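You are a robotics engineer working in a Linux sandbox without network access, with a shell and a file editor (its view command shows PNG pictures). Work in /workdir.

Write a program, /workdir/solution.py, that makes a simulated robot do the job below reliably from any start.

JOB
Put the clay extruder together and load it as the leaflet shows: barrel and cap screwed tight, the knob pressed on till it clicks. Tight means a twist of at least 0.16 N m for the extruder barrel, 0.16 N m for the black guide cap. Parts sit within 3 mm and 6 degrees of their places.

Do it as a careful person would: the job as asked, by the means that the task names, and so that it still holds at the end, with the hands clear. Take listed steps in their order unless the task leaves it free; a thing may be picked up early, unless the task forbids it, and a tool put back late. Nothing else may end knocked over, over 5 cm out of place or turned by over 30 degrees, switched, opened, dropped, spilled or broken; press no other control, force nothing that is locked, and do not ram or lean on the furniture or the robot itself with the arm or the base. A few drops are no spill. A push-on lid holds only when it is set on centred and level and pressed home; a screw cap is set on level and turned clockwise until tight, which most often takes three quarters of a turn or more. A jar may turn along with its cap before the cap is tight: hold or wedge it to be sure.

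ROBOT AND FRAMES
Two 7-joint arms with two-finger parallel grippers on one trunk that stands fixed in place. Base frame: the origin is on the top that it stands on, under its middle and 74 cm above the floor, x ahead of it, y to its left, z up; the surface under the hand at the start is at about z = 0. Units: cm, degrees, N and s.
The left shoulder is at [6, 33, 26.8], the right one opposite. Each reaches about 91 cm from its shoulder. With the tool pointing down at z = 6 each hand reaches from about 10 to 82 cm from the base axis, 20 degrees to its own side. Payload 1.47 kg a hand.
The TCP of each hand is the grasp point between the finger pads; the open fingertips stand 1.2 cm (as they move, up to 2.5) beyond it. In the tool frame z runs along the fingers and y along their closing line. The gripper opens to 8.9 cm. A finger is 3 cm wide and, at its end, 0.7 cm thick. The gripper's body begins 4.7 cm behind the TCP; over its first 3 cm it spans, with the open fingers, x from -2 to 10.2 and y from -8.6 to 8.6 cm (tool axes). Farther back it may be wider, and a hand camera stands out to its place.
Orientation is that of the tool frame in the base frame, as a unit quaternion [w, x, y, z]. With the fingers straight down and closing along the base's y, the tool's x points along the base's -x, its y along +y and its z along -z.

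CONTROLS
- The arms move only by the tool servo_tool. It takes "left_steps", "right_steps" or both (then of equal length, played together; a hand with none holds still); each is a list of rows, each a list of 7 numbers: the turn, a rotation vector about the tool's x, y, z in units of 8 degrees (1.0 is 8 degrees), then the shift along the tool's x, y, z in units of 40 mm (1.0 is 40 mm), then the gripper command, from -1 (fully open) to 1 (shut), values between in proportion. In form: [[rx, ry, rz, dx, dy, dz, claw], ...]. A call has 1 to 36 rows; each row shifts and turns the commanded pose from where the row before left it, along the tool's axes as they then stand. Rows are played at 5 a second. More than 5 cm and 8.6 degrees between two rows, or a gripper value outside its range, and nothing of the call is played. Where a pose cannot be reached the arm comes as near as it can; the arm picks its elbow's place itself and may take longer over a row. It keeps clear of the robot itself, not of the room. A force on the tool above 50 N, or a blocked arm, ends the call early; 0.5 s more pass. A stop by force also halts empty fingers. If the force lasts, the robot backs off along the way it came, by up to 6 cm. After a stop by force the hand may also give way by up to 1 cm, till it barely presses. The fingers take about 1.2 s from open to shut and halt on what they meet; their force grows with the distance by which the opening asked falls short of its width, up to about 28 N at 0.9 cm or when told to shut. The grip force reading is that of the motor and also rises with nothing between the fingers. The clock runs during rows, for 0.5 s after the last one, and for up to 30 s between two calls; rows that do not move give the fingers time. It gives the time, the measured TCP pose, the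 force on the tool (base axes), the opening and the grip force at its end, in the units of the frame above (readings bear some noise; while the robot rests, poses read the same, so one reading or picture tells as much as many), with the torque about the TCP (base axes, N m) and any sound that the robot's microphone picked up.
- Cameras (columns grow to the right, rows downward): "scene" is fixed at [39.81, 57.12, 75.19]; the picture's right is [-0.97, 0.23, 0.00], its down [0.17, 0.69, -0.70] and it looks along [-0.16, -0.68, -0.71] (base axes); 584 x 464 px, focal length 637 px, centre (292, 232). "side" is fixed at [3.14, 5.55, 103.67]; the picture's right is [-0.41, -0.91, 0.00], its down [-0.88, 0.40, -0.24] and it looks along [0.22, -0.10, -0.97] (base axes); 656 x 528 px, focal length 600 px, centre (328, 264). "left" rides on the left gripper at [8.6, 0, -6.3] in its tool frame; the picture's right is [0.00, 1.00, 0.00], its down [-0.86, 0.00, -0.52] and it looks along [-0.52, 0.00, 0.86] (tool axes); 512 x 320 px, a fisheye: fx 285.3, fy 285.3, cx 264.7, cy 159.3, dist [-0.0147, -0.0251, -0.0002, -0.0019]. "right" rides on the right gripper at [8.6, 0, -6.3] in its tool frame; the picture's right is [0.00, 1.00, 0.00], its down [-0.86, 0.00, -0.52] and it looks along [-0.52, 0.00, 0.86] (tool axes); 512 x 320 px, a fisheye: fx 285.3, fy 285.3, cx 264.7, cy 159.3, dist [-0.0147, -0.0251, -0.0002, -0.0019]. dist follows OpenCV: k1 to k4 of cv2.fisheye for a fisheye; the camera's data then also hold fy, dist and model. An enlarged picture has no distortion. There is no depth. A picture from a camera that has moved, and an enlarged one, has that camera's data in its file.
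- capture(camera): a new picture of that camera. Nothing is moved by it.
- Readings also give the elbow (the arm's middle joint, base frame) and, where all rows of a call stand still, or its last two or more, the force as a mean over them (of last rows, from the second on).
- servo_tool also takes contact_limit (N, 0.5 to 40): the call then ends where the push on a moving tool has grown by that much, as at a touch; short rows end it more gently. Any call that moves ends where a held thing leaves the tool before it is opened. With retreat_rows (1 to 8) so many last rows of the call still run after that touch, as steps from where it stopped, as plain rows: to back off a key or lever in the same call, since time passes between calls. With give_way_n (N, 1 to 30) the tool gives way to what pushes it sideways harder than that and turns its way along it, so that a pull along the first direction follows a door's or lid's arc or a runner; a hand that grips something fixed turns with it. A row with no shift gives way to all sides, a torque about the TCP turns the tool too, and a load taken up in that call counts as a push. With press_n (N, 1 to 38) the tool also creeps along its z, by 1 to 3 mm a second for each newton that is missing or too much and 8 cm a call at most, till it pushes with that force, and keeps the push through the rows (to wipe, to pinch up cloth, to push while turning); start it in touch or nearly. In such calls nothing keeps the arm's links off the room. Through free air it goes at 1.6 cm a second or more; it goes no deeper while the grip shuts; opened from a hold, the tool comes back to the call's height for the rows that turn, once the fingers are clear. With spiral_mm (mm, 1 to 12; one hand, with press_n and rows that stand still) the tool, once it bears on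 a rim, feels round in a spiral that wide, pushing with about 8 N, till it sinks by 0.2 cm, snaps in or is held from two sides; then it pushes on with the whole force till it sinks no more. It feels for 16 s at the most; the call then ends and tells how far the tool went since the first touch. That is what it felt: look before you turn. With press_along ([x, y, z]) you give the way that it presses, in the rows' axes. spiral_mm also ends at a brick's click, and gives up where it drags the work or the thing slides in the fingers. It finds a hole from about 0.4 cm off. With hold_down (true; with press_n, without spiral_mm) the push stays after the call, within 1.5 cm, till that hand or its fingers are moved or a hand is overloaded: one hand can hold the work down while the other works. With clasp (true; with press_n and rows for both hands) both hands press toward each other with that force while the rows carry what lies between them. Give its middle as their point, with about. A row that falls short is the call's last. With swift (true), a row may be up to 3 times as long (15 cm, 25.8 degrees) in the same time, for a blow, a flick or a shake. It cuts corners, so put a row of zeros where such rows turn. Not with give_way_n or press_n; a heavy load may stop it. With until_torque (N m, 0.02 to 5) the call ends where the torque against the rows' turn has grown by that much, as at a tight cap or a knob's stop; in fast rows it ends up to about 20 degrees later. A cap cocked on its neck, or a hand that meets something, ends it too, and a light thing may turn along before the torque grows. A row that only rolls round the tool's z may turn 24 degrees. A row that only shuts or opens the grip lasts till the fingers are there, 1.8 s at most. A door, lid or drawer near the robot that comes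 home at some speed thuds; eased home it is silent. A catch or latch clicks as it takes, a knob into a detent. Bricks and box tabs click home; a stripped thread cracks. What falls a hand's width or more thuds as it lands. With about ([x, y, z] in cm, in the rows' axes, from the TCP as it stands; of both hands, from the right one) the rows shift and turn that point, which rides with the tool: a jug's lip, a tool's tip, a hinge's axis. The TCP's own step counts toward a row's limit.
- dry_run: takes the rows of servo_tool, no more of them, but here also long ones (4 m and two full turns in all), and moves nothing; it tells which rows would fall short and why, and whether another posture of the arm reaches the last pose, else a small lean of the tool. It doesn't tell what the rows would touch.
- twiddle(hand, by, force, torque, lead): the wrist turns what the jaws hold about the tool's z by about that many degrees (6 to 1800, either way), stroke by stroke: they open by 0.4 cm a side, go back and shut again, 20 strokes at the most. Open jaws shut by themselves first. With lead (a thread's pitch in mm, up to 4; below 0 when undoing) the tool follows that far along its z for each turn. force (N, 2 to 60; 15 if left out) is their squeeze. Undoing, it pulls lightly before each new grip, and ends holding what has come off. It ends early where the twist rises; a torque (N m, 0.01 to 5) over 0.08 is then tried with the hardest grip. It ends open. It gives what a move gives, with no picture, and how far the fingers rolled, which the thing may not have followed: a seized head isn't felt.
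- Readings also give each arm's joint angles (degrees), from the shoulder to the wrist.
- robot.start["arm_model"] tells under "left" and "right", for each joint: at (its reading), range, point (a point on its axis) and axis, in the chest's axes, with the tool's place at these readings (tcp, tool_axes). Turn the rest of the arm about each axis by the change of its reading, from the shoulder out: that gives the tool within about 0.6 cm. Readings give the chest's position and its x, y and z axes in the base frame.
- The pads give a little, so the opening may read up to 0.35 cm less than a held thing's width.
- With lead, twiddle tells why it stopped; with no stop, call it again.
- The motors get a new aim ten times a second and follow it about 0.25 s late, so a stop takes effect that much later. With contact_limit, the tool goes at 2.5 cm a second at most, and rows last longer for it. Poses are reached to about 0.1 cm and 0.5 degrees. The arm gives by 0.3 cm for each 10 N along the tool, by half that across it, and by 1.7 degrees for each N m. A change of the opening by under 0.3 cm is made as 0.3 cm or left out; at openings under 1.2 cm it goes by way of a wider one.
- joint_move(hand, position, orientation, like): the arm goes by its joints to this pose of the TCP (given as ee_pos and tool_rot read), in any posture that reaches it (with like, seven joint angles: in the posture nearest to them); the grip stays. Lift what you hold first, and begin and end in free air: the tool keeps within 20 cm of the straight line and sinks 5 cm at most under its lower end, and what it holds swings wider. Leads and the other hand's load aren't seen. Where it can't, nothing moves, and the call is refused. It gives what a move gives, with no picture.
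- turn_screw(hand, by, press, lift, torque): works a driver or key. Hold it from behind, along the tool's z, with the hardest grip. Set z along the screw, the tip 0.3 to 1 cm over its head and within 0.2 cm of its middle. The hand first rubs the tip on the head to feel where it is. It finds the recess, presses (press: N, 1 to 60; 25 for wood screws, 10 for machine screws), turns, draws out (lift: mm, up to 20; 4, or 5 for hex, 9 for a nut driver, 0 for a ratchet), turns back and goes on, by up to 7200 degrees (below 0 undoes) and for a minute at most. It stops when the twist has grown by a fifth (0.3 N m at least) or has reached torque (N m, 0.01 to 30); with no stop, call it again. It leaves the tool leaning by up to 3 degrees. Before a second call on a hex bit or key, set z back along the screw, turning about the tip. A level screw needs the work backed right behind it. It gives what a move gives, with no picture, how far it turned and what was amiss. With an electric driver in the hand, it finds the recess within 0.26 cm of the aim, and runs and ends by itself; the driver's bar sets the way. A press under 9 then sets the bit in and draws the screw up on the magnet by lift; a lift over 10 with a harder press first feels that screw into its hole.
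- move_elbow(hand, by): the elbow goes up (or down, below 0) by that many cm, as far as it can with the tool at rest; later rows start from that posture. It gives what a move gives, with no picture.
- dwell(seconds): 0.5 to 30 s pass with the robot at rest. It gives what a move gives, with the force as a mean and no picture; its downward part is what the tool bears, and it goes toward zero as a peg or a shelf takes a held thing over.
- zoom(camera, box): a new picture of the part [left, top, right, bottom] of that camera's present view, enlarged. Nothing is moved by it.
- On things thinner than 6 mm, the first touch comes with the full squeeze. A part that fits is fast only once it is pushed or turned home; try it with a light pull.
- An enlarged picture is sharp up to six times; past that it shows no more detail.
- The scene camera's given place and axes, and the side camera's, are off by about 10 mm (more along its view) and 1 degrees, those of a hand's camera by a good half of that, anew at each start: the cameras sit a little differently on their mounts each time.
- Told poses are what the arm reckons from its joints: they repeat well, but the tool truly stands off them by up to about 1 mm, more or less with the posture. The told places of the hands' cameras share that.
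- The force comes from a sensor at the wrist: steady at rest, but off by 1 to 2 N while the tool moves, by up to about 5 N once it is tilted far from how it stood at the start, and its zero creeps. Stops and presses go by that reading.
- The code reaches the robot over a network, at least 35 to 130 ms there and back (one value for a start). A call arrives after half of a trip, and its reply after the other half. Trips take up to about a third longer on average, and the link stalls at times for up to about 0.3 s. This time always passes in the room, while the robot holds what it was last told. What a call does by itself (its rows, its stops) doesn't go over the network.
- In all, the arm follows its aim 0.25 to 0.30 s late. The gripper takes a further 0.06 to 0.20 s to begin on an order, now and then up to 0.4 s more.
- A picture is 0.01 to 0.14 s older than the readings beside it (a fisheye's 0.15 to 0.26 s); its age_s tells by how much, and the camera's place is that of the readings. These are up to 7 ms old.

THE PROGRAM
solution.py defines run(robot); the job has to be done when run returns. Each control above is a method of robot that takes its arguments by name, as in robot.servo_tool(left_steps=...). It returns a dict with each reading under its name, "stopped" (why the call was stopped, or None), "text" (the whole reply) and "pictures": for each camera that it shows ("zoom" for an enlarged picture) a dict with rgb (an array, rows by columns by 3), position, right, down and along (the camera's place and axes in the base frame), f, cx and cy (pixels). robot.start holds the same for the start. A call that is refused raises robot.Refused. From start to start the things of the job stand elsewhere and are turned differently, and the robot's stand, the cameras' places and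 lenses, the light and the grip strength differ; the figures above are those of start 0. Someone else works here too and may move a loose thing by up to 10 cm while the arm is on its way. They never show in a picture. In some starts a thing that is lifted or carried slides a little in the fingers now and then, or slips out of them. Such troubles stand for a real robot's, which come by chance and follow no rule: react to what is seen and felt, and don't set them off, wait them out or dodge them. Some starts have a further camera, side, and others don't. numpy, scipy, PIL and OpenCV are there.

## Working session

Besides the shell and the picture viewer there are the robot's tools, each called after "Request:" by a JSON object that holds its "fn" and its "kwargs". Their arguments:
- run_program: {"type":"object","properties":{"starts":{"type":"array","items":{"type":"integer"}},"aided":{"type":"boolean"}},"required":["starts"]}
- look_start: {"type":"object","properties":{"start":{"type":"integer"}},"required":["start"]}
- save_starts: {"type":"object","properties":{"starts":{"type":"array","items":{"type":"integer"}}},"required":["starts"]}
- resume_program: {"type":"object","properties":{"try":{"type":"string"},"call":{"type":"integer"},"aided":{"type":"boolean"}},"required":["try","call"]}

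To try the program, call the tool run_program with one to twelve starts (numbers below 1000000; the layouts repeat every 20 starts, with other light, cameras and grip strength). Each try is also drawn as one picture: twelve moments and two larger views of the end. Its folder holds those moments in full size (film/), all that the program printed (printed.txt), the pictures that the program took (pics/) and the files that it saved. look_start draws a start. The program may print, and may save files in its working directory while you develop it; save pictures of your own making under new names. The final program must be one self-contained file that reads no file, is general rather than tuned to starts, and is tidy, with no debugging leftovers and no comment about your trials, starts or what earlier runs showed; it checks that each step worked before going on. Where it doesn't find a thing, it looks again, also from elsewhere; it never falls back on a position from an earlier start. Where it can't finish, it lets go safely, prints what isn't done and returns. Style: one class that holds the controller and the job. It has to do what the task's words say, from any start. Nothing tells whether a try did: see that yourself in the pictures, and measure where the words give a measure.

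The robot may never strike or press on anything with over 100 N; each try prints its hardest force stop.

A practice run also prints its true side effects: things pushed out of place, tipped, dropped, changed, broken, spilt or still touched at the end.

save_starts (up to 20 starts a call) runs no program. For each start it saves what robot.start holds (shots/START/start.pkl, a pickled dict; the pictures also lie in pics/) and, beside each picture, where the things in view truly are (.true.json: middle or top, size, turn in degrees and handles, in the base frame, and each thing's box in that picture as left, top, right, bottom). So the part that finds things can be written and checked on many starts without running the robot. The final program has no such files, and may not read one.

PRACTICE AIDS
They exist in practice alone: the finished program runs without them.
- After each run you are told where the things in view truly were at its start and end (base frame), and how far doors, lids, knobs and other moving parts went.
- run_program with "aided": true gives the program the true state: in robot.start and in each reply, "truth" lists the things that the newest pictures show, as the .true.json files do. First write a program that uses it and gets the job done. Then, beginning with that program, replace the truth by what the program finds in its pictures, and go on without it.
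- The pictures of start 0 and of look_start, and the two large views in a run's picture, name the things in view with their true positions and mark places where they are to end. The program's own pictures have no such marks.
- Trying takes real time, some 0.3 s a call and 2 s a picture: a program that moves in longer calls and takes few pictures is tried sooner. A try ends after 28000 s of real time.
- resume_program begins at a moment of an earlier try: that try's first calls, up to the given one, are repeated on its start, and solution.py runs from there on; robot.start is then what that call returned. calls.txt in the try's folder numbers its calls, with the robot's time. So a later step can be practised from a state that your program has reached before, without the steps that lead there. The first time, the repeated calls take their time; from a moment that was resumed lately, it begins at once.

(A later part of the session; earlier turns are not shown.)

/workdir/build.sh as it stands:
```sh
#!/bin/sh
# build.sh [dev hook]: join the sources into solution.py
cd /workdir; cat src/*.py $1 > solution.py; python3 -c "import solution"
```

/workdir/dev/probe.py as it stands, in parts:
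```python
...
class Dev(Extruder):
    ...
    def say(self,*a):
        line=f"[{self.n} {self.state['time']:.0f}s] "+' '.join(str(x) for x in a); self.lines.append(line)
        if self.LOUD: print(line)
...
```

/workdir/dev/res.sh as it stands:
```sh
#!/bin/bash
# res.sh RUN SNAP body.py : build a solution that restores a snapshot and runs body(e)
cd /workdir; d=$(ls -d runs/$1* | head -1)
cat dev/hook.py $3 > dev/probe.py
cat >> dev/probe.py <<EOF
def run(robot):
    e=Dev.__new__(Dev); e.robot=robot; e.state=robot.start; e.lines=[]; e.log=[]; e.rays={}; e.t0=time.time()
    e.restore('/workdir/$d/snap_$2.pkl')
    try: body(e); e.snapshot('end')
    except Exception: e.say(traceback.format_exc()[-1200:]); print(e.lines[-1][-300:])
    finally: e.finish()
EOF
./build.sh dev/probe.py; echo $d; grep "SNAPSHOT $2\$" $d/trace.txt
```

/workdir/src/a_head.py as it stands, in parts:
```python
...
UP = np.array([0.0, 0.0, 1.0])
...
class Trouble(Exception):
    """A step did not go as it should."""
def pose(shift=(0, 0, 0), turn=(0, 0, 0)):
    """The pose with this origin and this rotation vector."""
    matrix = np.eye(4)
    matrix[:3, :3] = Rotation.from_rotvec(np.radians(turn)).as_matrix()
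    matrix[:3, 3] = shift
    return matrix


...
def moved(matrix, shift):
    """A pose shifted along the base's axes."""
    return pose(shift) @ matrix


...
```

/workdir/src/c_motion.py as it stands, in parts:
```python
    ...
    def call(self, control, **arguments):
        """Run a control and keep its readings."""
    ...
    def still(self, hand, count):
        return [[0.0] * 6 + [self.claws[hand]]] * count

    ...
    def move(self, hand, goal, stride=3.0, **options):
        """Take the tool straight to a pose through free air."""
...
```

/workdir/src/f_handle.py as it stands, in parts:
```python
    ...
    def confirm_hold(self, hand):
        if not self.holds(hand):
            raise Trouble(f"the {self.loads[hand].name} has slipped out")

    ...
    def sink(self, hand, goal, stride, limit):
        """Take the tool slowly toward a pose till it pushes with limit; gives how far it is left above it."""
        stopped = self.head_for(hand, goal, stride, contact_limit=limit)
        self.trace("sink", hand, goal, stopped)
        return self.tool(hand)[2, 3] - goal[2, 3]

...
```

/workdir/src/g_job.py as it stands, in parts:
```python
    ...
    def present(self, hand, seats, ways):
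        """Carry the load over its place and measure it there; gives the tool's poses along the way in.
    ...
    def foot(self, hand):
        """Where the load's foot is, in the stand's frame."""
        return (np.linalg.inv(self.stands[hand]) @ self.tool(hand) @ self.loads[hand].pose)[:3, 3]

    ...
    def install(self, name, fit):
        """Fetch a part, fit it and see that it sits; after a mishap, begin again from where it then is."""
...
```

Request:
{"fn": "run_program", "kwargs": {"starts": [50,51,55,56,58,59,42,43], "aided": true}}

```text
start 50: the program ran to its end; ended at 725 s after 301 calls; force stops 0; side effects: none; picture: runs/027_start50/film.png
truly, at the start (base frame, cm): catch dish middle [41.3, 14.2, 0.9], turned 154.0 degrees; red die middle [43.4, -1.2, 0.7], turned -28.0 degrees; brown clay plug middle [41.0, -12.8, 1.2], turned -79.0 degrees; white clay plug middle [25.3, -22.9, 1.2], turned 80.0 degrees; plunger middle [39.2, -20.8, 3.4], turned 155.0 degrees; extruder barrel middle [33.0, 33.2, 2.5], turned -27.0 degrees; black guide cap middle [11.7, -4.2, 0.8], turned -112.0 degrees; orange palm knob middle [17.6, -29.3, 1.1], turned -75.0 degrees; clay extruder leaflet middle [60.4, 5.1, 13.3], turned -83.0 degrees; green die middle [26.5, 11.0, 0.7], turned -90.0 degrees; yellow die middle [27.5, 25.0, 0.7], turned -90.0 degrees
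truly, at the end (base frame, cm): catch dish middle [30.6, -4.0, 1.7], turned 90.0 degrees; red die middle [32.5, -4.0, 7.0], turned -90.0 degrees; brown clay plug middle [32.5, -4.0, 8.9], turned -174.0 degrees; white clay plug middle [32.5, -4.0, 11.3], turned 82.0 degrees; plunger middle [32.5, -4.0, 15.9], turned 156.0 degrees; extruder barrel middle [32.5, -4.0, 10.0], turned -2.0 degrees; black guide cap middle [32.5, -4.0, 14.0], turned 137.0 degrees; orange palm knob middle [32.5, -4.0, 19.6], turned -60.0 degrees

start 51: the program ran to its end; ended at 918 s after 390 calls; force stops 0; side effects: none; picture: runs/027_start51/film.png
truly, at the start (base frame, cm): catch dish middle [41.2, 38.4, 0.9], turned 35.0 degrees; red die middle [11.4, 25.3, 0.7], turned 122.0 degrees; brown clay plug middle [49.9, 1.7, 1.2], turned 106.0 degrees; white clay plug middle [41.0, -14.5, 1.2], turned -91.0 degrees; plunger middle [23.0, -3.2, 3.4], turned 16.0 degrees; extruder barrel middle [43.4, 18.6, 2.5], turned 3.0 degrees; black guide cap middle [23.2, -11.6, 0.8], turned 30.0 degrees; orange palm knob middle [31.5, -29.8, 1.1], turned -78.0 degrees; clay extruder leaflet middle [63.3, 0.8, 13.3], turned -90.0 degrees; yellow die middle [27.5, 35.0, 0.7], turned -90.0 degrees; green die middle [26.5, 21.0, 0.7], turned -90.0 degrees
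truly, at the end (base frame, cm): catch dish middle [30.6, 6.1, 1.7], turned -90.0 degrees; red die middle [32.6, 6.0, 7.0], turned 90.0 degrees; brown clay plug middle [32.6, 6.0, 8.9], turned 108.0 degrees; white clay plug middle [32.4, 6.0, 11.3], turned -80.0 degrees; plunger middle [32.5, 6.0, 15.9], turned 16.0 degrees; extruder barrel middle [32.5, 6.0, 10.0], turned -36.0 degrees; black guide cap middle [32.5, 6.0, 14.0], turned 31.0 degrees; orange palm knob middle [32.5, 6.0, 19.6], turned -78.0 degrees
Once more: the right hand was stopped in row 5 (right hand): the held thing left the tool; the commanded pose is now the measured one.
Once more: the right hand was stopped in row 4 (right hand): the held thing left the tool; the commanded pose is now the measured one.
Once more: the right hand was stopped in row 8 (right hand): the held thing left the tool; the commanded pose is now the measured one.

start 55: the program ran to its end; ended at 654 s after 275 calls; force stops 0; side effects: none; picture: runs/027_start55/film.png
truly, at the start (base frame, cm): catch dish middle [47.6, 44.4, 0.9], turned -65.0 degrees; red die middle [43.5, 22.1, 0.7], turned 168.0 degrees; brown clay plug middle [38.4, -8.3, 1.2], turned 73.0 degrees; white clay plug middle [47.2, -11.0, 1.2], turned -122.0 degrees; plunger middle [38.0, -1.8, 3.4], turned 174.0 degrees; extruder barrel middle [15.9, 22.6, 2.5], turned 41.0 degrees; black guide cap middle [22.4, -0.7, 0.8], turned -114.0 degrees; orange palm knob middle [14.6, -3.8, 1.1], turned -121.0 degrees; green die middle [26.5, 26.0, 0.7], turned -90.0 degrees; yellow die middle [27.5, 40.0, 0.7], turned -90.0 degrees; clay extruder leaflet middle [63.0, 11.8, 13.3], turned -94.0 degrees
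truly, at the end (base frame, cm): catch dish middle [30.6, 11.0, 1.7], turned 90.0 degrees; red die middle [32.6, 11.1, 7.0], turned -180.0 degrees; brown clay plug middle [32.5, 11.0, 8.9], turned 47.0 degrees; white clay plug middle [32.5, 11.0, 11.3], turned -117.0 degrees; plunger middle [32.5, 11.0, 15.9], turned 174.0 degrees; extruder barrel middle [32.5, 11.0, 10.0], turned -86.0 degrees; black guide cap middle [32.5, 11.0, 14.0], turned -109.0 degrees; orange palm knob middle [32.5, 11.0, 19.6], turned -151.0 degrees

start 56: the program ran to its end; ended at 680 s after 290 calls; force stops 0; side effects: none; picture: runs/027_start56/film.png
truly, at the start (base frame, cm): catch dish middle [46.4, 40.5, 0.9], turned 164.0 degrees; red die middle [10.3, 24.4, 0.7], turned -19.0 degrees; brown clay plug middle [39.9, 20.9, 1.2], turned 81.0 degrees; white clay plug middle [30.1, -11.0, 1.2], turned -76.0 degrees; plunger middle [44.4, -25.0, 3.4], turned 102.0 degrees; extruder barrel middle [34.5, 32.2, 2.5], turned -94.0 degrees; black guide cap middle [20.9, -32.1, 0.8], turned -10.0 degrees; orange palm knob middle [21.5, -12.6, 1.1], turned -131.0 degrees; green die middle [26.5, 21.0, 0.7], turned -90.0 degrees; clay extruder leaflet middle [58.4, 3.3, 13.3], turned -96.0 degrees; yellow die middle [27.5, 35.0, 0.7], turned -90.0 degrees
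truly, at the end (base frame, cm): catch dish middle [30.6, 5.9, 1.7], turned -90.0 degrees; red die middle [32.6, 5.9, 7.0], turned 0.0 degrees; brown clay plug middle [32.4, 6.1, 8.9], turned 58.0 degrees; white clay plug middle [32.5, 6.1, 11.3], turned -76.0 degrees; plunger middle [32.5, 6.0, 15.9], turned 102.0 degrees; extruder barrel middle [32.5, 6.0, 10.0], turned -26.0 degrees; black guide cap middle [32.5, 6.0, 14.0], turned -136.0 degrees; orange palm knob middle [32.5, 6.0, 19.6], turned -131.0 degrees

start 58: the program ran to its end; ended at 733 s after 315 calls; force stops 0; side effects: none; picture: runs/027_start58/film.png
truly, at the start (base frame, cm): catch dish middle [28.2, 29.2, 0.9], turned 171.0 degrees; red die middle [10.1, 0.8, 0.7], turned 24.0 degrees; brown clay plug middle [36.2, -7.2, 1.2], turned -170.0 degrees; white clay plug middle [35.2, 4.5, 1.2], turned 119.0 degrees; plunger middle [14.8, -23.6, 3.4], turned -48.0 degrees; extruder barrel middle [26.9, -6.1, 2.5], turned 5.0 degrees; black guide cap middle [15.3, -11.0, 0.8], turned 174.0 degrees; orange palm knob middle [31.3, -15.1, 1.1], turned 141.0 degrees; clay extruder leaflet middle [51.7, -2.0, 13.3], turned -95.0 degrees; green die middle [16.5, 21.0, 0.7], turned -90.0 degrees; stoneware crock middle [57.0, -43.0, 5.0], turned -90.0 degrees; yellow die middle [17.5, 35.0, 0.7], turned -90.0 degrees
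truly, at the end (base frame, cm): catch dish middle [20.5, 6.1, 1.7], turned 90.0 degrees; red die middle [22.5, 6.0, 7.0], turned 0.0 degrees; brown clay plug middle [22.4, 6.1, 8.9], turned -172.0 degrees; white clay plug middle [22.5, 6.1, 11.3], turned 161.0 degrees; plunger middle [22.5, 6.0, 15.9], turned -49.0 degrees; extruder barrel middle [22.5, 6.0, 10.0], turned -60.0 degrees; black guide cap middle [22.5, 6.0, 14.0], turned 77.0 degrees; orange palm knob middle [22.5, 6.0, 19.6], turned 141.0 degrees
Once more: the cap is not under the hand.

start 59: the program ran to its end; ended at 314 s after 185 calls; force stops 0; side effects: ext barrel is still touched; picture: runs/027_start59/film.png
truly, at the start (base frame, cm): catch dish middle [40.9, 13.7, 0.9], turned -103.0 degrees; red die middle [29.8, -16.0, 0.7], turned 87.0 degrees; brown clay plug middle [44.2, -21.4, 1.2], turned -106.0 degrees; white clay plug middle [35.7, -27.7, 1.2], turned 67.0 degrees; plunger middle [11.9, -12.5, 3.4], turned -86.0 degrees; extruder barrel middle [9.9, -2.8, 2.5], turned -105.0 degrees; black guide cap middle [44.0, 0.5, 0.8], turned -9.0 degrees; orange palm knob middle [24.2, -39.6, 1.1], turned 172.0 degrees; clay extruder leaflet middle [60.2, -10.5, 13.3], turned -94.0 degrees; green die middle [26.5, 11.0, 0.7], turned -90.0 degrees; yellow die middle [27.5, 25.0, 0.7], turned -90.0 degrees
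truly, at the end (base frame, cm): catch dish middle [30.6, -4.0, 1.7], turned -90.0 degrees; red die middle [32.5, -4.0, 7.0], turned 0.0 degrees; brown clay plug middle [44.2, -21.4, 1.2], turned -106.0 degrees; white clay plug middle [35.7, -27.7, 1.2], turned 67.0 degrees; plunger middle [11.9, -12.5, 3.4], turned -86.0 degrees; extruder barrel middle [7.0, -4.2, 2.5], turned 168.0 degrees; black guide cap middle [44.0, 0.5, 0.8], turned -9.0 degrees; orange palm knob middle [24.2, -39.6, 1.1], turned 172.0 degrees
Once more: the left hand was stopped in row 6 (left hand): the held thing left the tool; the commanded pose is now the measured one.
Once more: the left hand was stopped in row 10 (left hand): the held thing left the tool; the commanded pose is now the measured one.
Once more: no grip reaches the barrel.
Once more: no grip reaches the barrel.
Once more: no grip reaches the barrel.
Once more: no grip reaches the barrel.
self.install(name, fit)
    ~~~~~~~~~~~~^^^^^^^^^^^
  File "solution.py", line 1407, in install
    raise Trouble(f"the {name} could not be fitted")
<run_path>.Trouble: the barrel could not be fitted

start 42: the program ran to its end; ended at 713 s after 303 calls; force stops 0; side effects: none; picture: runs/027_start42/film.png
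truly, at the start (base frame, cm): catch dish middle [44.5, 31.7, 0.9], turned -19.0 degrees; red die middle [33.3, 5.3, 0.7], turned -33.0 degrees; brown clay plug middle [32.4, -38.7, 1.2], turned 87.0 degrees; white clay plug middle [43.1, -9.2, 1.2], turned -100.0 degrees; plunger middle [26.9, -41.7, 3.4], turned 102.0 degrees; extruder barrel middle [42.4, 16.8, 2.5], turned 5.0 degrees; black guide cap middle [34.8, -21.5, 0.8], turned -156.0 degrees; orange palm knob middle [17.0, -14.5, 1.1], turned 102.0 degrees; clay extruder leaflet middle [59.2, -1.1, 13.3], turned -90.0 degrees; green die middle [26.5, 6.0, 0.7], turned -90.0 degrees; stoneware crock middle [67.0, -58.0, 5.0], turned -90.0 degrees; yellow die middle [27.5, 20.0, 0.7], turned -90.0 degrees
truly, at the end (base frame, cm): catch dish middle [30.6, -8.9, 1.7], turned 90.0 degrees; red die middle [32.5, -9.0, 7.0], turned 0.0 degrees; brown clay plug middle [32.5, -9.1, 8.9], turned 101.0 degrees; white clay plug middle [32.5, -9.0, 11.3], turned -54.0 degrees; plunger middle [32.5, -9.0, 15.9], turned 117.0 degrees; extruder barrel middle [32.5, -9.0, 10.0], turned -6.0 degrees; black guide cap middle [32.5, -9.0, 14.0], turned -126.0 degrees; orange palm knob middle [32.5, -9.0, 19.6], turned 102.0 degrees

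start 43: the program ran to its end; ended at 757 s after 330 calls; force stops 0; side effects: none; picture: runs/027_start43/film.png
truly, at the start (base frame, cm): catch dish middle [14.3, 20.1, 0.9], turned 22.0 degrees; red die middle [40.3, -4.5, 0.7], turned 89.0 degrees; brown clay plug middle [44.4, 12.9, 1.2], turned -22.0 degrees; white clay plug middle [21.6, -2.2, 1.2], turned 90.0 degrees; plunger middle [17.3, -10.9, 3.4], turned 125.0 degrees; extruder barrel middle [41.0, 31.2, 2.5], turned 0.0 degrees; black guide cap middle [12.6, 6.9, 0.8], turned -111.0 degrees; orange palm knob middle [42.1, -19.0, 1.1], turned -132.0 degrees; yellow die middle [27.5, 35.0, 0.7], turned -90.0 degrees; green die middle [26.5, 21.0, 0.7], turned -90.0 degrees; clay extruder leaflet middle [63.6, 7.0, 13.3], turned -89.0 degrees
truly, at the end (base frame, cm): catch dish middle [30.5, 6.0, 1.7], turned -90.0 degrees; red die middle [32.6, 6.0, 7.0], turned 90.0 degrees; brown clay plug middle [32.5, 5.9, 8.9], turned -22.0 degrees; white clay plug middle [32.6, 6.0, 11.3], turned 77.0 degrees; plunger middle [32.5, 6.0, 15.9], turned 125.0 degrees; extruder barrel middle [32.5, 6.0, 10.0], turned -166.0 degrees; black guide cap middle [32.5, 6.0, 14.0], turned -99.0 degrees; orange palm knob middle [32.5, 6.0, 19.6], turned -117.0 degrees
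Once more: the right hand was stopped in row 5 (right hand): the held thing left the tool; the commanded pose is now the measured one.
Once more: the right hand was stopped in row 5 (right hand): the held thing left the tool; the commanded pose is now the measured one.
Once more: the right hand was stopped in row 5 (right hand): the held thing left the tool; the commanded pose is now the measured one.
```

```bash
cd /workdir; grep -n "barrel" runs/027_start59/trace.txt | head -5; sed -n '/SNAPSHOT barrel$/,$p' runs/027_start59/trace.txt | cut -c1-260 | head -70
```

```text
66:[152 249s] SNAPSHOT barrel
68:[161 264s] hover barrel left cost 8.3 yaw -103 lean (20, -24) score 0.84 err [-0.09 -0.02  0.  ] true z 2.5 tilt 95 yaw -105.0 vs 76
70:[163 268s] inspect barrel q 0.35 err [-0.04 -0.08  0.  ] true z 2.5 tilt 95 yaw -105.0 vs 76
78:[170 284s] SNAPSHOT barrel2
80:[173 288s] hover barrel left cost 6.1 yaw -102 lean (20, -24) score 0.83 err [-0.02  0.05  0.  ] true z 2.5 tilt 95 yaw 168.0 vs 79
[152 249s] SNAPSHOT barrel
[160 264s]   ~ servo l 3 [-17.6   -1.81  15.37] yaw -102.6 [-16.68  24.33] F [0.3, 0.4, 1.0] [-0.11, -0.02, 0.04] o 6.19 0.0 
[161 264s] hover barrel left cost 8.3 yaw -103 lean (20, -24) score 0.84 err [-0.09 -0.02  0.  ] true z 2.5 tilt 95 yaw -105.0 vs 76
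[162 268s]   ~ servo l 3 [-19.45  -1.19  10.61] yaw -101.7 [-17.06  24.07] F [0.1, 0.0, 0.7] [-0.04, -0.03, 0.02] o 6.19 0.1  miss [ 0.04 -0.03  0.04]
[163 268s] inspect barrel q 0.35 err [-0.04 -0.08  0.  ] true z 2.5 tilt 95 yaw -105.0 vs 76
[164 269s]   ~ servo l 2 [-19.67  -1.21  10.1 ] yaw -101.7 [-17.06  24.07] F [0.2, 0.2, 0.8] [-0.07, -0.02, 0.02] o 6.19 0.1  miss [-0.   -0.01  0.03]
[165 273s]   ~ servo l 17 [-22.14  -0.7    4.31] yaw -101.7 [-17.06  24.07] F [0.2, 0.1, 1.0] [-0.06, -0.04, 0.02] o 6.19 0.1  miss [ 0.03 -0.02  0.02]
[166 275s]   ~ servo l 3 [-22.16  -0.69   4.33] yaw -101.7 [-17.03  24.07] F [0.1, 0.4, 1.2] [-0.1, -0.03, 0.02] o 4.41 27.8 
[167 277s]   ~ servo l 10 [-17.37  -1.73  15.26] yaw -101.7 [-17.24  23.94] F [0.4, 0.2, 0.3] [-0.06, 0.04, 0.03] o 2.2 1.8 {'stopped': 'stopped in row 10 (left hand): the held thing left the tool; the commanded pose is now the measured one'}
[167 277s] TROUBLE the left hand was stopped in row 10 (left hand): the held thing left the tool; the commanded pose is now the measured one
[169 280s]   ~ servo l 3 [-17.38  -1.72  15.24] yaw -101.6 [-17.21  24.08] F [0.3, 0.3, 0.6] [-0.08, 0.0, 0.02] o 3.0 0.1 
[170 284s]   ~ servo l 10 [-17.38  -1.69  23.3 ] yaw -101.6 [-17.21  24.08] F [0.4, 0.6, 1.0] [-0.14, -0.01, 0.04] o 3.0 0.1  miss [0.   0.03 0.06]
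[170 284s] SNAPSHOT barrel2
[172 288s]   ~ servo l 3 [-17.34  -1.69  15.31] yaw -101.6 [-17.35  24.09] F [0.2, 0.0, 0.9] [-0.05, -0.02, 0.01] o 6.19 0.1 
[173 288s] hover barrel left cost 6.1 yaw -102 lean (20, -24) score 0.83 err [-0.02  0.05  0.  ] true z 2.5 tilt 95 yaw 168.0 vs 79
[173 288s] TROUBLE no grip reaches the barrel
[175 292s]   ~ servo l 3 [-17.34  -1.69  15.3 ] yaw -101.6 [-17.35  24.09] F [0.1, 0.1, 0.8] [-0.06, -0.03, 0.02] o 8.87 0.1 
[176 296s]   ~ servo l 10 [-17.36  -1.71  23.32] yaw -101.6 [-17.35  24.09] F [0.0, 0.3, 0.6] [-0.08, -0.05, 0.01] o 8.87 0.1  miss [-0.02 -0.02  0.02]
[176 296s] SNAPSHOT barrel3
[176 296s] TROUBLE no grip reaches the barrel
[178 298s]   ~ servo l 3 [-17.36  -1.71  23.31] yaw -101.6 [-17.35  24.09] F [0.1, 0.2, 0.6] [-0.05, -0.02, 0.02] o 8.87 0.0 
[179 302s]   ~ servo l 10 [-17.39  -1.73  31.31] yaw -101.6 [-17.21  24.08] F [0.4, 0.0, 0.5] [-0.02, 0.02, 0.02] o 8.87 0.0  miss [-0.03 -0.02  0.  ]
[179 302s] SNAPSHOT barrel4
[179 302s] TROUBLE no grip reaches the barrel
[181 304s]   ~ servo l 3 [-17.39  -1.73  31.3 ] yaw -101.6 [-17.35  24.09] F [0.1, 0.0, 0.5] [-0.03, -0.03, 0.0] o 8.87 0.0 
[182 308s]   ~ servo l 9 [-17.41  -1.71  39.31] yaw -101.6 [-17.35  24.09] F [0.1, 0.0, 0.6] [-0.03, -0.03, 0.02] o 8.87 0.2  miss [-0.02  0.02  0.01]
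[182 308s] SNAPSHOT barrel5
[182 308s] TROUBLE no grip reaches the barrel
[184 310s]   ~ servo l 3 [-17.41  -1.71  39.32] yaw -101.6 [-17.35  24.09] F [0.1, 0.1, 0.6] [-0.04, -0.03, 0.02] o 8.87 0.0 
[185 314s]   ~ servo l 10 [-17.44  -1.82  47.29] yaw -101.6 [-17.21  24.08] F [0.1, 0.1, 0.6] [-0.04, -0.04, 0.01] o 8.87 0.0  miss [-0.03 -0.11 -0.03]
[185 314s] Traceback (most recent call last):
  File "solution.py", line 1496, in run
    try: e.assemble(); e.snapshot('end')
         ~~~~~~~~~~^^
  File "solution.py", line 1415, in assemble
    self.install(name, fit)
    ~~~~~~~~~~~~^^^^^^^^^^^
  File "solution.py", line 1407, in install
    raise Trouble(f"the {name} could not be fitted")
<run_path>.Trouble: the barrel could not be fitted

[185 314s] real 326s
```

View /workdir/runs/027_start59/film.png

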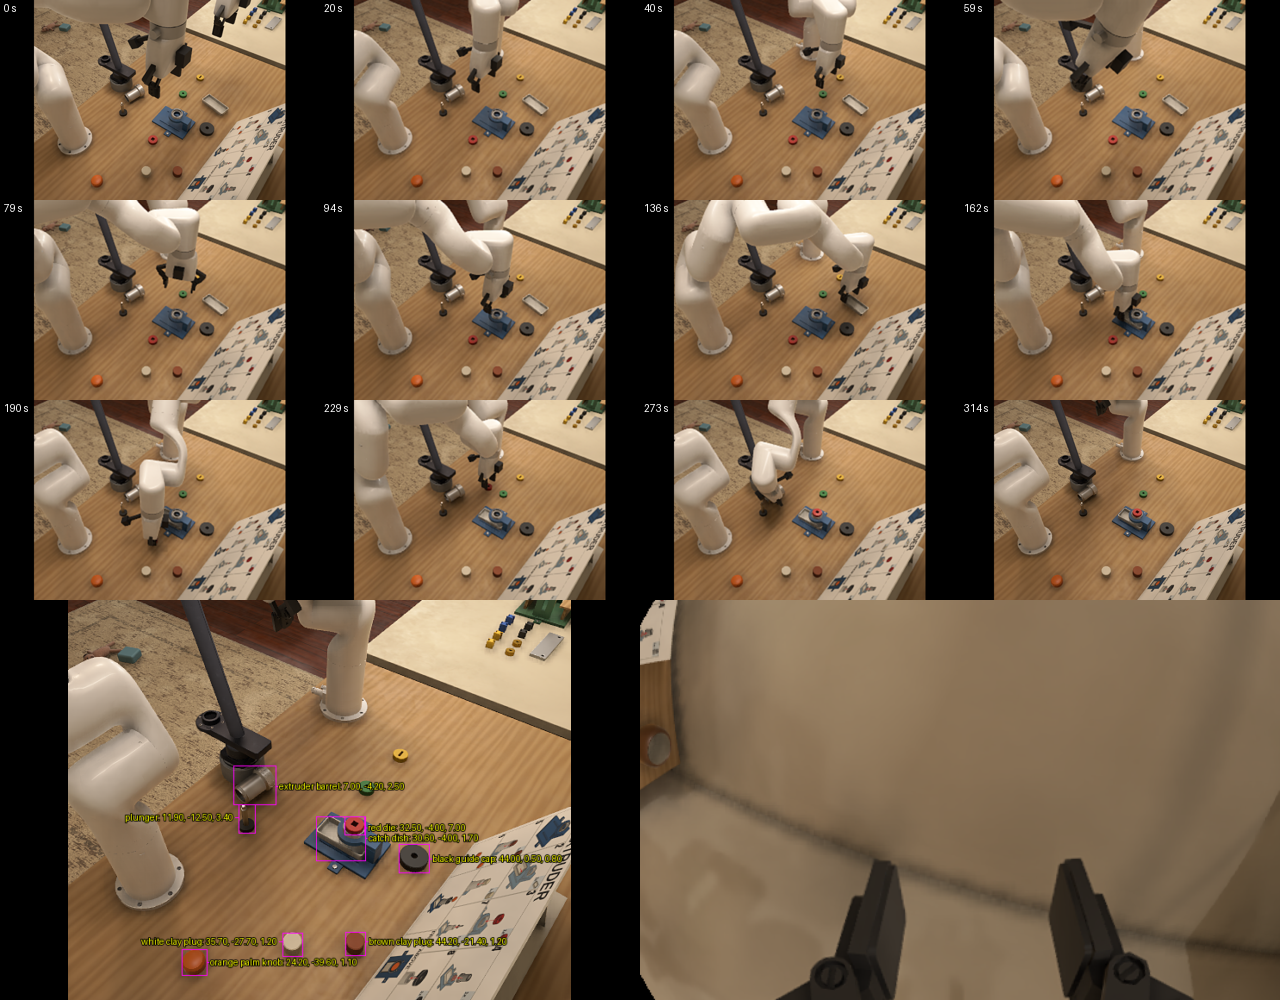

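```bash
cd /workdir && for s in 51 43 59; do echo "== $s"; grep -B4 -A6 "TROUBLE" runs/027_start$s/trace.txt | grep -v "~ servo . 3 " | cut -c1-190 | head -34; done
```

```text
== 51
[157 288s]   ~ servo r 2 [12.06 12.74  8.43] yaw 2.4 [-0.    0.11] F [0.2, -0.7, 0.2] [0.09, 0.02, -0.02] o 6.2 0.0  miss [-0.04  0.03  0.05]
[158 291s]   ~ servo r 14 [12.06 12.71  3.55] yaw 2.4 [-0.12  0.11] F [0.4, -0.1, 0.1] [0.01, 0.06, -0.01] o 6.16 0.0  miss [-0.04  0.    0.01]
[160 295s]   ~ servo r 9 [12.13 12.7   9.47] yaw 2.5 [-0.11 -0.12] F [0.0, -0.1, 0.3] [0.02, -0.01, -0.02] o 0.0 4.2 {'stopped': 'stopped in row 5 (right hand): the held thing left the tool;
[160 295s] TROUBLE the right hand was stopped in row 5 (right hand): the held thing left the tool; the commanded pose is now the measured one
[163 302s]   ~ servo r 9 [12.12 12.74 17.46] yaw 2.5 [-0.11 -0.12] F [0.1, -0.7, -0.1] [0.1, 0.0, -0.01] o 3.0 0.0  miss [-0.01  0.04 -0.01]
[163 302s] SNAPSHOT barrel2
[166 306s] hover barrel right cost 0.1 yaw 3 lean (0, 0) score 0.82 err [ 0.04  0.03 -0.  ] true z 2.5 tilt 95 yaw -65.0 vs -177
--
[189 356s]   ~ servo r 9 [ 8.58 16.25 14.23] yaw -59.9 [-20.26  35.24] F [0.1, -0.7, -0.5] [-0.04, -0.05, -0.05] o 4.32 27.4  miss [ 0.05 -0.09  0.02]
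[190 356s] feel barrel q 0.57 0.57 open 4.32 d [ 0.01 -0.01  0.03] [ 0.   0.1 -0. ] mid [ 0.93 -0.01  1.97] err [-0.07  0.04 -0.  ] true z 13.5 tilt 95 yaw -127.0 vs 118
[193 365s] feel barrel q 0.55 0.55 open 4.32 d [-0.01  0.    0.01] [-0.   0.1  0. ] mid [ 0.92 -0.    1.98] err [ 0.   -0.09 -0.03] true z 15.1 tilt 1 yaw -49.0 vs 120
[194 368s]   ~ servo r 9 [ 7.94 17.23 13.09] yaw -240.1 [-21.89  38.11] F [0.0, -1.2, 1.4] [-0.02, -0.09, -0.1] o 1.92 0.9 {'stopped': 'stopped in row 4 (right hand): the held thing left the
[194 368s] TROUBLE the right hand was stopped in row 4 (right hand): the held thing left the tool; the commanded pose is now the measured one
[197 375s]   ~ servo r 10 [ 7.98 17.14 21.05] yaw -240.1 [-21.89  38.11] F [0.2, -1.2, 1.1] [0.0, -0.05, -0.09] o 3.0 0.0  miss [ 0.03 -0.08 -0.04]
[197 375s] SNAPSHOT barrel3
[213 403s] hover barrel right cost 2.5 yaw -47 lean (15, 0) score 0.81 err [-0.04 -0.06  0.  ] true z 2.5 tilt 95 yaw 53.0 vs -59
--
[233 450s]   ~ servo r 2 [ 9.41 13.9   8.86] yaw -30.1 [-35.16  20.39] F [-0.2, -0.1, 1.5] [-0.08, -0.16, -0.05] o 6.16 0.0  miss [0.02 0.01 0.08]
[234 454s]   ~ servo r 15 [ 9.38 13.9   3.22] yaw -30.1 [-35.16  20.39] F [0.1, -0.6, 1.2] [0.01, -0.11, -0.09] o 6.16 0.1  miss [-0.01  0.01  0.01]
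[236 458s]   ~ servo r 9 [ 9.42 13.93 12.96] yaw -30.3 [-34.91  20.6 ] F [0.2, -0.9, 1.3] [0.04, -0.08, -0.1] o 1.76 1.8 {'stopped': 'stopped in row 8 (right hand): the held thing left the t
[236 458s] TROUBLE the right hand was stopped in row 8 (right hand): the held thing left the tool; the commanded pose is now the measured one
[239 465s]   ~ servo r 10 [ 9.42 13.86 20.95] yaw -30.2 [-34.94  20.56] F [-0.5, -0.3, 1.1] [-0.03, -0.17, -0.09] o 3.0 0.1  miss [-0.01 -0.06 -0.01]
[239 465s] SNAPSHOT barrel4
[242 470s] hover barrel right cost 3.3 yaw -30 lean (45, 0) score 0.82 err [-0.09  0.06  0.  ] true z 2.5 tilt 95 yaw -107.0 vs 150
== 43
[128 232s]   ~ servo r 2 [ 9.22 25.19  8.87] yaw 1.0 [28.78  0.57] F [-0.3, -1.0, -0.5] [0.13, -0.06, 0.06] o 6.2 0.0  miss [-0.01  0.01  0.02]
[129 236s]   ~ servo r 15 [ 9.29 25.21  3.45] yaw 1.0 [28.78  0.57] F [-0.1, -0.9, -0.2] [0.11, -0.03, 0.06] o 6.2 0.1  miss [0.06 0.03 0.05]
[131 239s]   ~ servo r 9 [ 9.3  25.18  9.96] yaw 1.3 [28.66  0.74] F [0.0, -1.2, -0.5] [0.15, -0.02, 0.07] o 1.92 1.7 {'stopped': 'stopped in row 5 (right hand): the held thing left the tool
[131 239s] TROUBLE the right hand was stopped in row 5 (right hand): the held thing left the tool; the commanded pose is now the measured one
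[134 246s]   ~ servo r 10 [ 9.3  25.17 17.98] yaw 1.2 [28.75  0.71] F [0.0, -1.1, -0.6] [0.14, -0.04, 0.06] o 3.0 0.1  miss [ 0.03 -0.04  0.04]
[134 246s] SNAPSHOT barrel2
[137 250s] hover barrel right cost 1.4 yaw 1 lean (-30, 0) score 0.82 err [0.1  0.03 0.  ] true z 2.5 tilt 95 yaw -70.0 vs -178
--
[140 255s]   ~ servo r 2 [10.51 24.74  8.86] yaw 3.6 [28.64  1.78] F [-0.3, -1.0, -0.5] [0.13, -0.06, 0.06] o 6.2 0.0  miss [ 0.04 -0.01  0.01]
[141 259s]   ~ servo r 15 [10.55 24.72  3.37] yaw 3.6 [28.64  1.78] F [-0.3, -0.8, -0.4] [0.1, -0.06, 0.06] o 6.2 0.1  miss [ 0.08 -0.03 -0.03]
[143 262s]   ~ servo r 9 [10.59 24.77  8.98] yaw 3.8 [28.72  2.03] F [-0.2, -0.9, -0.4] [0.12, -0.04, 0.06] o 2.36 1.3 {'stopped': 'stopped in row 5 (right hand): the held thing left the too
[143 262s] TROUBLE the right hand was stopped in row 5 (right hand): the held thing left the tool; the commanded pose is now the measured one
[146 269s]   ~ servo r 10 [10.59 24.79 16.99] yaw 3.6 [28.73  1.89] F [0.2, -0.9, -0.6] [0.12, -0.01, 0.05] o 3.0 0.1  miss [0.   0.02 0.02]
[146 269s] SNAPSHOT barrel3
[149 274s] hover barrel right cost 1.4 yaw 4 lean (-15, 0) score 0.85 err [ 0.03 -0.07  0.01] true z 2.5 tilt 95 yaw -51.0 vs -175
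--
[274 573s]   ~ servo r 2 [-19.91   0.9    4.21] yaw -14.9 [ 0.08 -0.24] F [0.5, 0.0, -0.1] [0.0, 0.09, -0.01] o 7.36 0.0  miss [ 0.01 -0.04 -0.06]
[275 575s]   ~ servo r 6 [-19.91   0.94   2.54] yaw -14.9 [ 0.1  -0.13] F [0.5, 0.1, -0.3] [-0.03, 0.09, 0.0] o 7.36 0.1  miss [ 0.01 -0.    0.  ]
[277 578s]   ~ servo r 9 [-19.94   0.94   8.35] yaw -14.9 [-0.13 -0.1 ] F [0.7, 0.2, -0.4] [-0.04, 0.13, -0.02] o 4.28 0.7 {'stopped': 'stopped in row 5 (right hand): the held thing left the
[277 578s] TROUBLE the right hand was stopped in row 5 (right hand): the held thing left the tool; the commanded pose is now the measured one
[280 585s]   ~ servo r 9 [-19.94   0.9   16.33] yaw -14.9 [-0.24 -0.08] F [0.3, 0.2, -0.1] [-0.03, 0.07, -0.01] o 3.0 0.1  miss [-0.01 -0.04 -0.01]
[280 585s] SNAPSHOT cap2
[283 588s] hover cap right cost 0.2 yaw -15 lean (0, 0) score 0.93 err [-0.09 -0.03  0.02] true z 0.8 tilt 0 yaw -113.0 vs -1
[284 593s]   ~ servo r 4 [-20.06   0.88   4.79] yaw -15.1 [-0.24 -0.08] F [0.4, 0.1, -0.3] [-0.03, 0.09, -0.01] o 7.4 0.0  miss [-0.02 -0.01  0.  ]
== 59
[118 192s] feel die q 0.71 0.71 open 3.51 d [ 0.07  0.03 -0.05] [0.  0.2 0.2] mid [0.01 0.03 2.38] err [-0.05 -0.02  0.13] true z 11.8 tilt 0 yaw 87.0 vs -4
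[118 192s] SNAPSHOT die_held
[121 195s] feel die q 0.72 0.72 open 3.51 d [ 0. -0.  0.] [-0.   0.   0.2] mid [0.01 0.03 2.38] err [-0.    0.04  0.1 ] true z 12.5 tilt 0 yaw 90.0 vs -0
[122 197s]   ~ servo l 6 [ 0.02 -0.03 10.38] yaw 33.6 [0.08 0.14] F [0.3, 0.2, 0.2] [-0.03, 0.04, -0.02] o 0.0 20.8 {'stopped': 'stopped in row 6 (left hand): the held thing left the tool; t
[122 197s] TROUBLE the left hand was stopped in row 6 (left hand): the held thing left the tool; the commanded pose is now the measured one
[125 204s]   ~ servo l 9 [-0.03 -0.07 18.36] yaw 33.6 [0.08 0.14] F [0.3, 0.7, -0.1] [-0.09, 0.04, -0.01] o 3.0 0.1  miss [-0.05 -0.04 -0.01]
[125 204s] SNAPSHOT die2
[137 224s] hover die right cost 2.3 yaw 0 lean (0, 0) score 0.78 err [-0.08 -0.02  0.  ] true z 0.7 tilt 180 yaw 33.0 vs -0
[138 229s]   ~ servo r 5 [-13.84  14.85   4.82] yaw 0.2 [-0. -0.] F [0.0, -0.3, 0.0] [0.05, -0.01, 0.01] o 5.4 0.2  miss [ 0.01  0.   -0.02]
--
[164 269s]   ~ servo l 2 [-19.67  -1.21  10.1 ] yaw -101.7 [-17.06  24.07] F [0.2, 0.2, 0.8] [-0.07, -0.02, 0.02] o 6.19 0.1  miss [-0.   -0.01  0.03]
[165 273s]   ~ servo l 17 [-22.14  -0.7    4.31] yaw -101.7 [-17.06  24.07] F [0.2, 0.1, 1.0] [-0.06, -0.04, 0.02] o 6.19 0.1  miss [ 0.03 -0.02  0.02]
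[167 277s]   ~ servo l 10 [-17.37  -1.73  15.26] yaw -101.7 [-17.24  23.94] F [0.4, 0.2, 0.3] [-0.06, 0.04, 0.03] o 2.2 1.8 {'stopped': 'stopped in row 10 (left hand): the held thing left th
[167 277s] TROUBLE the left hand was stopped in row 10 (left hand): the held thing left the tool; the commanded pose is now the measured one
[170 284s]   ~ servo l 10 [-17.38  -1.69  23.3 ] yaw -101.6 [-17.21  24.08] F [0.4, 0.6, 1.0] [-0.14, -0.01, 0.04] o 3.0 0.1  miss [0.   0.03 0.06]
[170 284s] SNAPSHOT barrel2
[173 288s] hover barrel left cost 6.1 yaw -102 lean (20, -24) score 0.83 err [-0.02  0.05  0.  ] true z 2.5 tilt 95 yaw 168.0 vs 79
[173 288s] TROUBLE no grip reaches the barrel
[176 296s]   ~ servo l 10 [-17.36  -1.71  23.32] yaw -101.6 [-17.35  24.09] F [0.0, 0.3, 0.6] [-0.08, -0.05, 0.01] o 8.87 0.1  miss [-0.02 -0.02  0.02]
[176 296s] SNAPSHOT barrel3
[176 296s] TROUBLE no grip reaches the barrel
[179 302s]   ~ servo l 10 [-17.39  -1.73  31.31] yaw -101.6 [-17.21  24.08] F [0.4, 0.0, 0.5] [-0.02, 0.02, 0.02] o 8.87 0.0  miss [-0.03 -0.02  0.  ]
[179 302s] SNAPSHOT barrel4
[179 302s] TROUBLE no grip reaches the barrel
[182 308s]   ~ servo l 9 [-17.41  -1.71  39.31] yaw -101.6 [-17.35  24.09] F [0.1, 0.0, 0.6] [-0.03, -0.03, 0.02] o 8.87 0.2  miss [-0.02  0.02  0.01]
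[182 308s] SNAPSHOT barrel5
[182 308s] TROUBLE no grip reaches the barrel
[185 314s]   ~ servo l 10 [-17.44  -1.82  47.29] yaw -101.6 [-17.21  24.08] F [0.1, 0.1, 0.6] [-0.04, -0.04, 0.01] o 8.87 0.0  miss [-0.03 -0.11 -0.03]
[185 314s] Traceback (most recent call last):
  File "solution.py", line 1496, in run
    try: e.assemble(); e.snapshot('end')
         ~~~~~~~~~~^^
```

```bash
cd /workdir && grep -h " check " runs/027_*/trace.txt | awk '{print $4, $NF}' | sort | awk '{a[$1]=a[$1]" "$2} END{for(k in a) print k, a[k]}'; grep -h " inspect " runs/027_*/trace.txt | sed 's/ plug//' | awk '{print $4, $6}' | sort | awk '{a[$1]=a[$1]" "$2} END{for(k in a) print k, a[k]}'; grep -h "hover" runs/027_*/trace.txt | grep -v "lean (0, 0)" | cut -c1-150
```

```text
barrel  0.46 0.50 0.52 0.57 0.57 0.58 0.62
dish  0.60 0.62 0.63 0.64 0.68 0.69 0.76 0.80
cap  0.77 0.78 0.78 0.79 0.80 0.80 0.83
brown  0.86 0.89 0.92 0.93 0.95 0.95 1.00
die  0.79 0.81 0.82 0.84 0.89 0.90 0.91 0.93
white  0.45 0.48 0.50 0.51 0.55 0.61 1.00
plunger  0.42 0.49 0.49 0.57 0.59 0.63 0.76
knob  0.85 0.86 0.86 0.88 0.88 0.89 0.92
barrel  0.28 0.28 0.33 0.35 0.35 0.37 0.37 0.39 0.40 0.42 0.42 0.44 0.46 0.46 0.47 0.48 0.48 0.50 0.50 0.50 0.51 0.52 0.52 0.53 0.54 0.54 0.55 0.57 0.57 0.58 0.62 0.62
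dish  0.36 0.55 0.60 0.62 0.63 0.64 0.68 0.69 0.73 0.75 0.76 0.79 0.79 0.80 0.80 0.81
cap  0.05 0.65 0.70 0.77 0.78 0.78 0.79 0.80 0.80 0.82 0.83 0.86 0.87 0.87 0.88 0.90
brown  0.83 0.84 0.85 0.86 0.86 0.86 0.88 0.89 0.92 0.92 0.93 0.95 0.95 1.00
die  0.74 0.79 0.79 0.81 0.82 0.84 0.88 0.88 0.89 0.89 0.89 0.89 0.90 0.91 0.91 0.92 0.92 0.93 0.93 0.94
white  0.45 0.48 0.50 0.51 0.55 0.61 0.89 0.89 0.90 0.90 0.91 0.93 0.93 1.00
plunger  0.42 0.49 0.49 0.57 0.59 0.63 0.63 0.69 0.70 0.70 0.75 0.76 0.76 0.78 0.78
knob  0.85 0.86 0.86 0.88 0.88 0.89 0.91 0.92 0.92 0.95 0.95 0.95 0.96 0.97 0.98
[149 271s] hover barrel left cost 3.5 yaw -90 lean (-35, 0) score 0.86 err [ 0.06 -0.14  0.  ] true z 2.5 tilt 95 yaw 40.0 vs -90
[125 228s] hover barrel right cost 2.2 yaw -1 lean (-30, 0) score 0.83 err [ 0.08 -0.05  0.  ] true z 2.5 tilt 95 yaw 0.0 vs 179
[137 250s] hover barrel right cost 1.4 yaw 1 lean (-30, 0) score 0.82 err [0.1  0.03 0.  ] true z 2.5 tilt 95 yaw -70.0 vs -178
[149 274s] hover barrel right cost 1.4 yaw 4 lean (-15, 0) score 0.85 err [ 0.03 -0.07  0.01] true z 2.5 tilt 95 yaw -51.0 vs -175
[166 308s] hover barrel right cost 2.8 yaw -30 lean (45, 0) score 0.84 err [-0.01 -0.04  0.  ] true z 2.5 tilt 95 yaw -97.0 vs 150
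[128 219s] hover barrel left cost 4.4 yaw -206 lean (-15, 0) score 0.86 err [-0.13  0.11  0.  ] true z 2.5 tilt 95 yaw -27.0 vs 154
[145 254s] hover barrel left cost 2.5 yaw 90 lean (-35, 0) score 0.81 err [0.09 0.15 0.  ] true z 2.5 tilt 95 yaw -140.0 vs 90
[258 645s] hover knob left cost 2.9 yaw 0 lean (45, 0) score 0.85 err [0.19 0.02 0.  ] true z 1.1 tilt 0 yaw -75.0 vs -0
[111 199s] hover die left cost 9.3 yaw -240 lean (-45, 0) score 0.00 err [ 0.09 -0.11  0.  ] true z 0.7 tilt 0 yaw 122.0 vs -0
[183 343s] hover barrel right cost 3.2 yaw -60 lean (45, 0) score 0.79 err [-0.04 -0.01  0.  ] true z 2.5 tilt 95 yaw -128.0 vs 121
[213 403s] hover barrel right cost 2.5 yaw -47 lean (15, 0) score 0.81 err [-0.04 -0.06  0.  ] true z 2.5 tilt 95 yaw 53.0 vs -59
[230 445s] hover barrel right cost 4.4 yaw -30 lean (45, 0) score 0.87 err [-0.05  0.01  0.  ] true z 2.5 tilt 95 yaw -98.0 vs 150
[242 470s] hover barrel right cost 3.3 yaw -30 lean (45, 0) score 0.82 err [-0.09  0.06  0.  ] true z 2.5 tilt 95 yaw -107.0 vs 150
[245 474s] hover barrel right cost 2.3 yaw -30 lean (45, 0) score 0.86 err [-0.04  0.09  0.  ] true z 2.5 tilt 95 yaw -107.0 vs 151
[131 230s] hover barrel left cost 6.4 yaw 34 lean (45, 0) score 0.82 err [-0.1  -0.04  0.  ] true z 2.5 tilt 95 yaw 41.0 vs -139
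[111 185s] hover die left cost 8.0 yaw -240 lean (-45, 0) score 0.00 err [-0.07 -0.1   0.  ] true z 0.7 tilt 0 yaw -19.0 vs 0
[146 251s] hover barrel left cost 3.4 yaw 86 lean (-35, 0) score 0.79 err [-0.01  0.14  0.  ] true z 2.5 tilt 95 yaw -94.0 vs 86
[108 184s] hover die right cost 7.0 yaw -15 lean (45, 0) score 0.77 err [ 0.04 -0.02  0.  ] true z 0.7 tilt 0 yaw 24.0 vs 1
[143 251s] hover barrel right cost 7.6 yaw 5 lean (45, 0) score 0.82 err [-0.03 -0.04  0.  ] true z 2.5 tilt 95 yaw 5.0 vs -175
[216 461s] hover plunger right cost 3.9 yaw -120 lean (-45, 0) score 0.74 err [0.2 0.3 0. ] true z 3.4 tilt 0 yaw -48.0 vs 0
[161 264s] hover barrel left cost 8.3 yaw -103 lean (20, -24) score 0.84 err [-0.09 -0.02  0.  ] true z 2.5 tilt 95 yaw -105.0 vs 76
[173 288s] hover barrel left cost 6.1 yaw -102 lean (20, -24) score 0.83 err [-0.02  0.05  0.  ] true z 2.5 tilt 95 yaw 168.0 vs 79
```

```bash
cd /workdir && grep -h "left the tool" runs/02[4-7]_*/trace.txt | grep -v TROUBLE | cut -c1-60,130-260 | cut -c1-150; cat > tmp/b.py <<'EOF'
def body(e):
    def insert(hand, mouth, depth, step=15):
        name = e.loads[hand].name
        seats = [pose((0, 0, mouth), (0, 0, yaw)) for yaw in range(0, 360, step)]
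        tool = e.present(hand, seats, [[UP * 5, UP * 2.5, UP * 0]])[-1]
        a=e.random.uniform(0,6.28)
        tool=moved(tool,0.28*np.array([np.cos(a),np.sin(a),0]))
        e.move(hand, moved(tool, UP * 0.4), stride=1.0)
        e.sink(hand, moved(tool, UP * (depth - mouth - 0.4)), 0.08, 3)
        e.say('FOOT',name,e.foot(hand),depth)
        if e.foot(hand)[2] > depth + 0.2:
            r=e.call("servo_tool", **{hand + "_steps": e.still(hand, 5)}, press_n=8, spiral_mm=4)
            e.aims[hand]=e.tool(hand)
            e.say('SPIRAL',name,e.foot(hand),r['text'][:420].replace('\n',' | '))
            e.sink(hand, moved(e.tool(hand), UP * (depth - e.foot(hand)[2] - 0.4)), 0.08, 3)
            e.say('FOOT',name,e.foot(hand),depth)
        e.confirm_hold(hand)
        if e.foot(hand)[2] > depth + 0.3:
            e.insert=old
            raise Trouble(f"the {name} stops {e.foot(hand)[2] - depth:.1f} cm too high")
    old=e.insert
    for name, fit in (("die", e.fit_die), ("barrel", e.fit_barrel),
                          ("brown plug", e.fit_plug), ("white plug", e.fit_plug), ("plunger", e.fit_plunger),
                          ("cap", e.fit_cap), ("knob", e.fit_knob)):
        e.insert=insert
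        e.install(name, fit)
EOF
dev/res.sh 027_start42 die tmp/b.py
```

```text
[199 432s]   ~ servo r 9 [ 12.44 -15.85   9.78] yaw -15.2 [-pped': 'stopped in row 5 (right hand): the held thing left the tool; the commanded pose is
[99 183s]   ~ servo r 9 [-24.23   9.14   9.12] yaw -246.5 [-ped': 'stopped in row 5 (right hand): the held thing left the tool; the commanded pose is 
[205 454s]   ~ servo l 9 [-14.86  -5.29   9.83] yaw 14.8 [0.: 'stopped in row 5 (left hand): the held thing left the tool; the commanded pose is now t
[167 306s]   ~ servo l 9 [-10.49 -14.89  14.49] yaw -30.2 [0ped': 'stopped in row 6 (left hand): the held thing left the tool; the commanded pose is n
[131 239s]   ~ servo r 9 [ 9.3  25.18  9.96] yaw 1.3 [28.66  'stopped in row 5 (right hand): the held thing left the tool; the commanded pose is now t
[143 262s]   ~ servo r 9 [10.59 24.77  8.98] yaw 3.8 [28.72 : 'stopped in row 5 (right hand): the held thing left the tool; the commanded pose is now 
[277 578s]   ~ servo r 9 [-19.94   0.94   8.35] yaw -14.9 [-ped': 'stopped in row 5 (right hand): the held thing left the tool; the commanded pose is 
[160 295s]   ~ servo r 9 [12.13 12.7   9.47] yaw 2.5 [-0.11 'stopped in row 5 (right hand): the held thing left the tool; the commanded pose is now th
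[194 368s]   ~ servo r 9 [ 7.94 17.23 13.09] yaw -240.1 [-21ped': 'stopped in row 4 (right hand): the held thing left the tool; the commanded pose is 
[236 458s]   ~ servo r 9 [ 9.42 13.93 12.96] yaw -30.3 [-34.d': 'stopped in row 8 (right hand): the held thing left the tool; the commanded pose is no
[122 197s]   ~ servo l 6 [ 0.02 -0.03 10.38] yaw 33.6 [0.08 stopped in row 6 (left hand): the held thing left the tool; the commanded pose is now the 
[167 277s]   ~ servo l 10 [-17.37  -1.73  15.26] yaw -101.7 pped': 'stopped in row 10 (left hand): the held thing left the tool; the commanded pose is
runs/027_start42
[111 194s] SNAPSHOT die
```

Request:
{"fn": "resume_program", "kwargs": {"try": "027_start42", "call": 111, "aided": true}}

```text
start 42: the program ran to its end; ended at 194 s after 0 calls; force stops 0; side effects: none; picture: runs/028_start42/film.png
truly, at the start (base frame, cm): catch dish middle [44.5, 31.7, 0.9], turned -19.0 degrees; red die middle [33.3, 5.3, 0.7], turned -33.0 degrees; brown clay plug middle [32.4, -38.7, 1.2], turned 87.0 degrees; white clay plug middle [43.1, -9.2, 1.2], turned -100.0 degrees; plunger middle [26.9, -41.7, 3.4], turned 102.0 degrees; extruder barrel middle [42.4, 16.8, 2.5], turned 5.0 degrees; black guide cap middle [34.8, -21.5, 0.8], turned -156.0 degrees; orange palm knob middle [17.0, -14.5, 1.1], turned 102.0 degrees; clay extruder leaflet middle [59.2, -1.1, 13.3], turned -90.0 degrees; green die middle [26.5, 6.0, 0.7], turned -90.0 degrees; stoneware crock middle [67.0, -58.0, 5.0], turned -90.0 degrees; yellow die middle [27.5, 20.0, 0.7], turned -90.0 degrees
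truly, at the end (base frame, cm): catch dish middle [30.6, -8.9, 1.7], turned 90.0 degrees; red die middle [33.3, 5.3, 0.7], turned -33.0 degrees; brown clay plug middle [32.4, -38.7, 1.2], turned 87.0 degrees; white clay plug middle [43.1, -9.2, 1.2], turned -100.0 degrees; plunger middle [26.9, -41.7, 3.4], turned 102.0 degrees; extruder barrel middle [42.4, 16.8, 2.5], turned 5.0 degrees; black guide cap middle [34.8, -21.5, 0.8], turned -156.0 degrees; orange palm knob middle [17.0, -14.5, 1.1], turned 102.0 degrees; green die middle [26.5, 6.0, 0.7], turned -90.0 degrees; yellow die middle [27.5, 20.0, 0.7], turned -90.0 degrees; clay extruder leaflet middle [59.2, -1.1, 13.3], turned -90.0 degrees
elf).items() if k not in('robot','log','lines','rays','state','t0')},open(f'snap_{name}.pkl','wb'))
    ~~~~~~~~~~~^^^^^^^^^^^^^^^^^^^^^^^^^^^^^^^^^^^^^^^^^^^^^^^^^^^^^^^^^^^^^^^^^^^^^^^^^^^^^^^^^^^^^^^^^^^^^^^^^^^^^^^^^^^^^^^^^^^^^^^^^^
AttributeError: Can't get local object 'body.<locals>.insert'
```

```bash
cd /workdir && sed -i 's/def insert(hand/def insert(self, hand/; s/e\.insert=old/Dev.insert=old/; s/old=e\.insert/old=Dev.insert/; s/e\.insert=insert/Dev.insert=insert/' tmp/b.py && dev/res.sh 027_start42 die tmp/b.py
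```

```text
runs/027_start42
[111 194s] SNAPSHOT die
```

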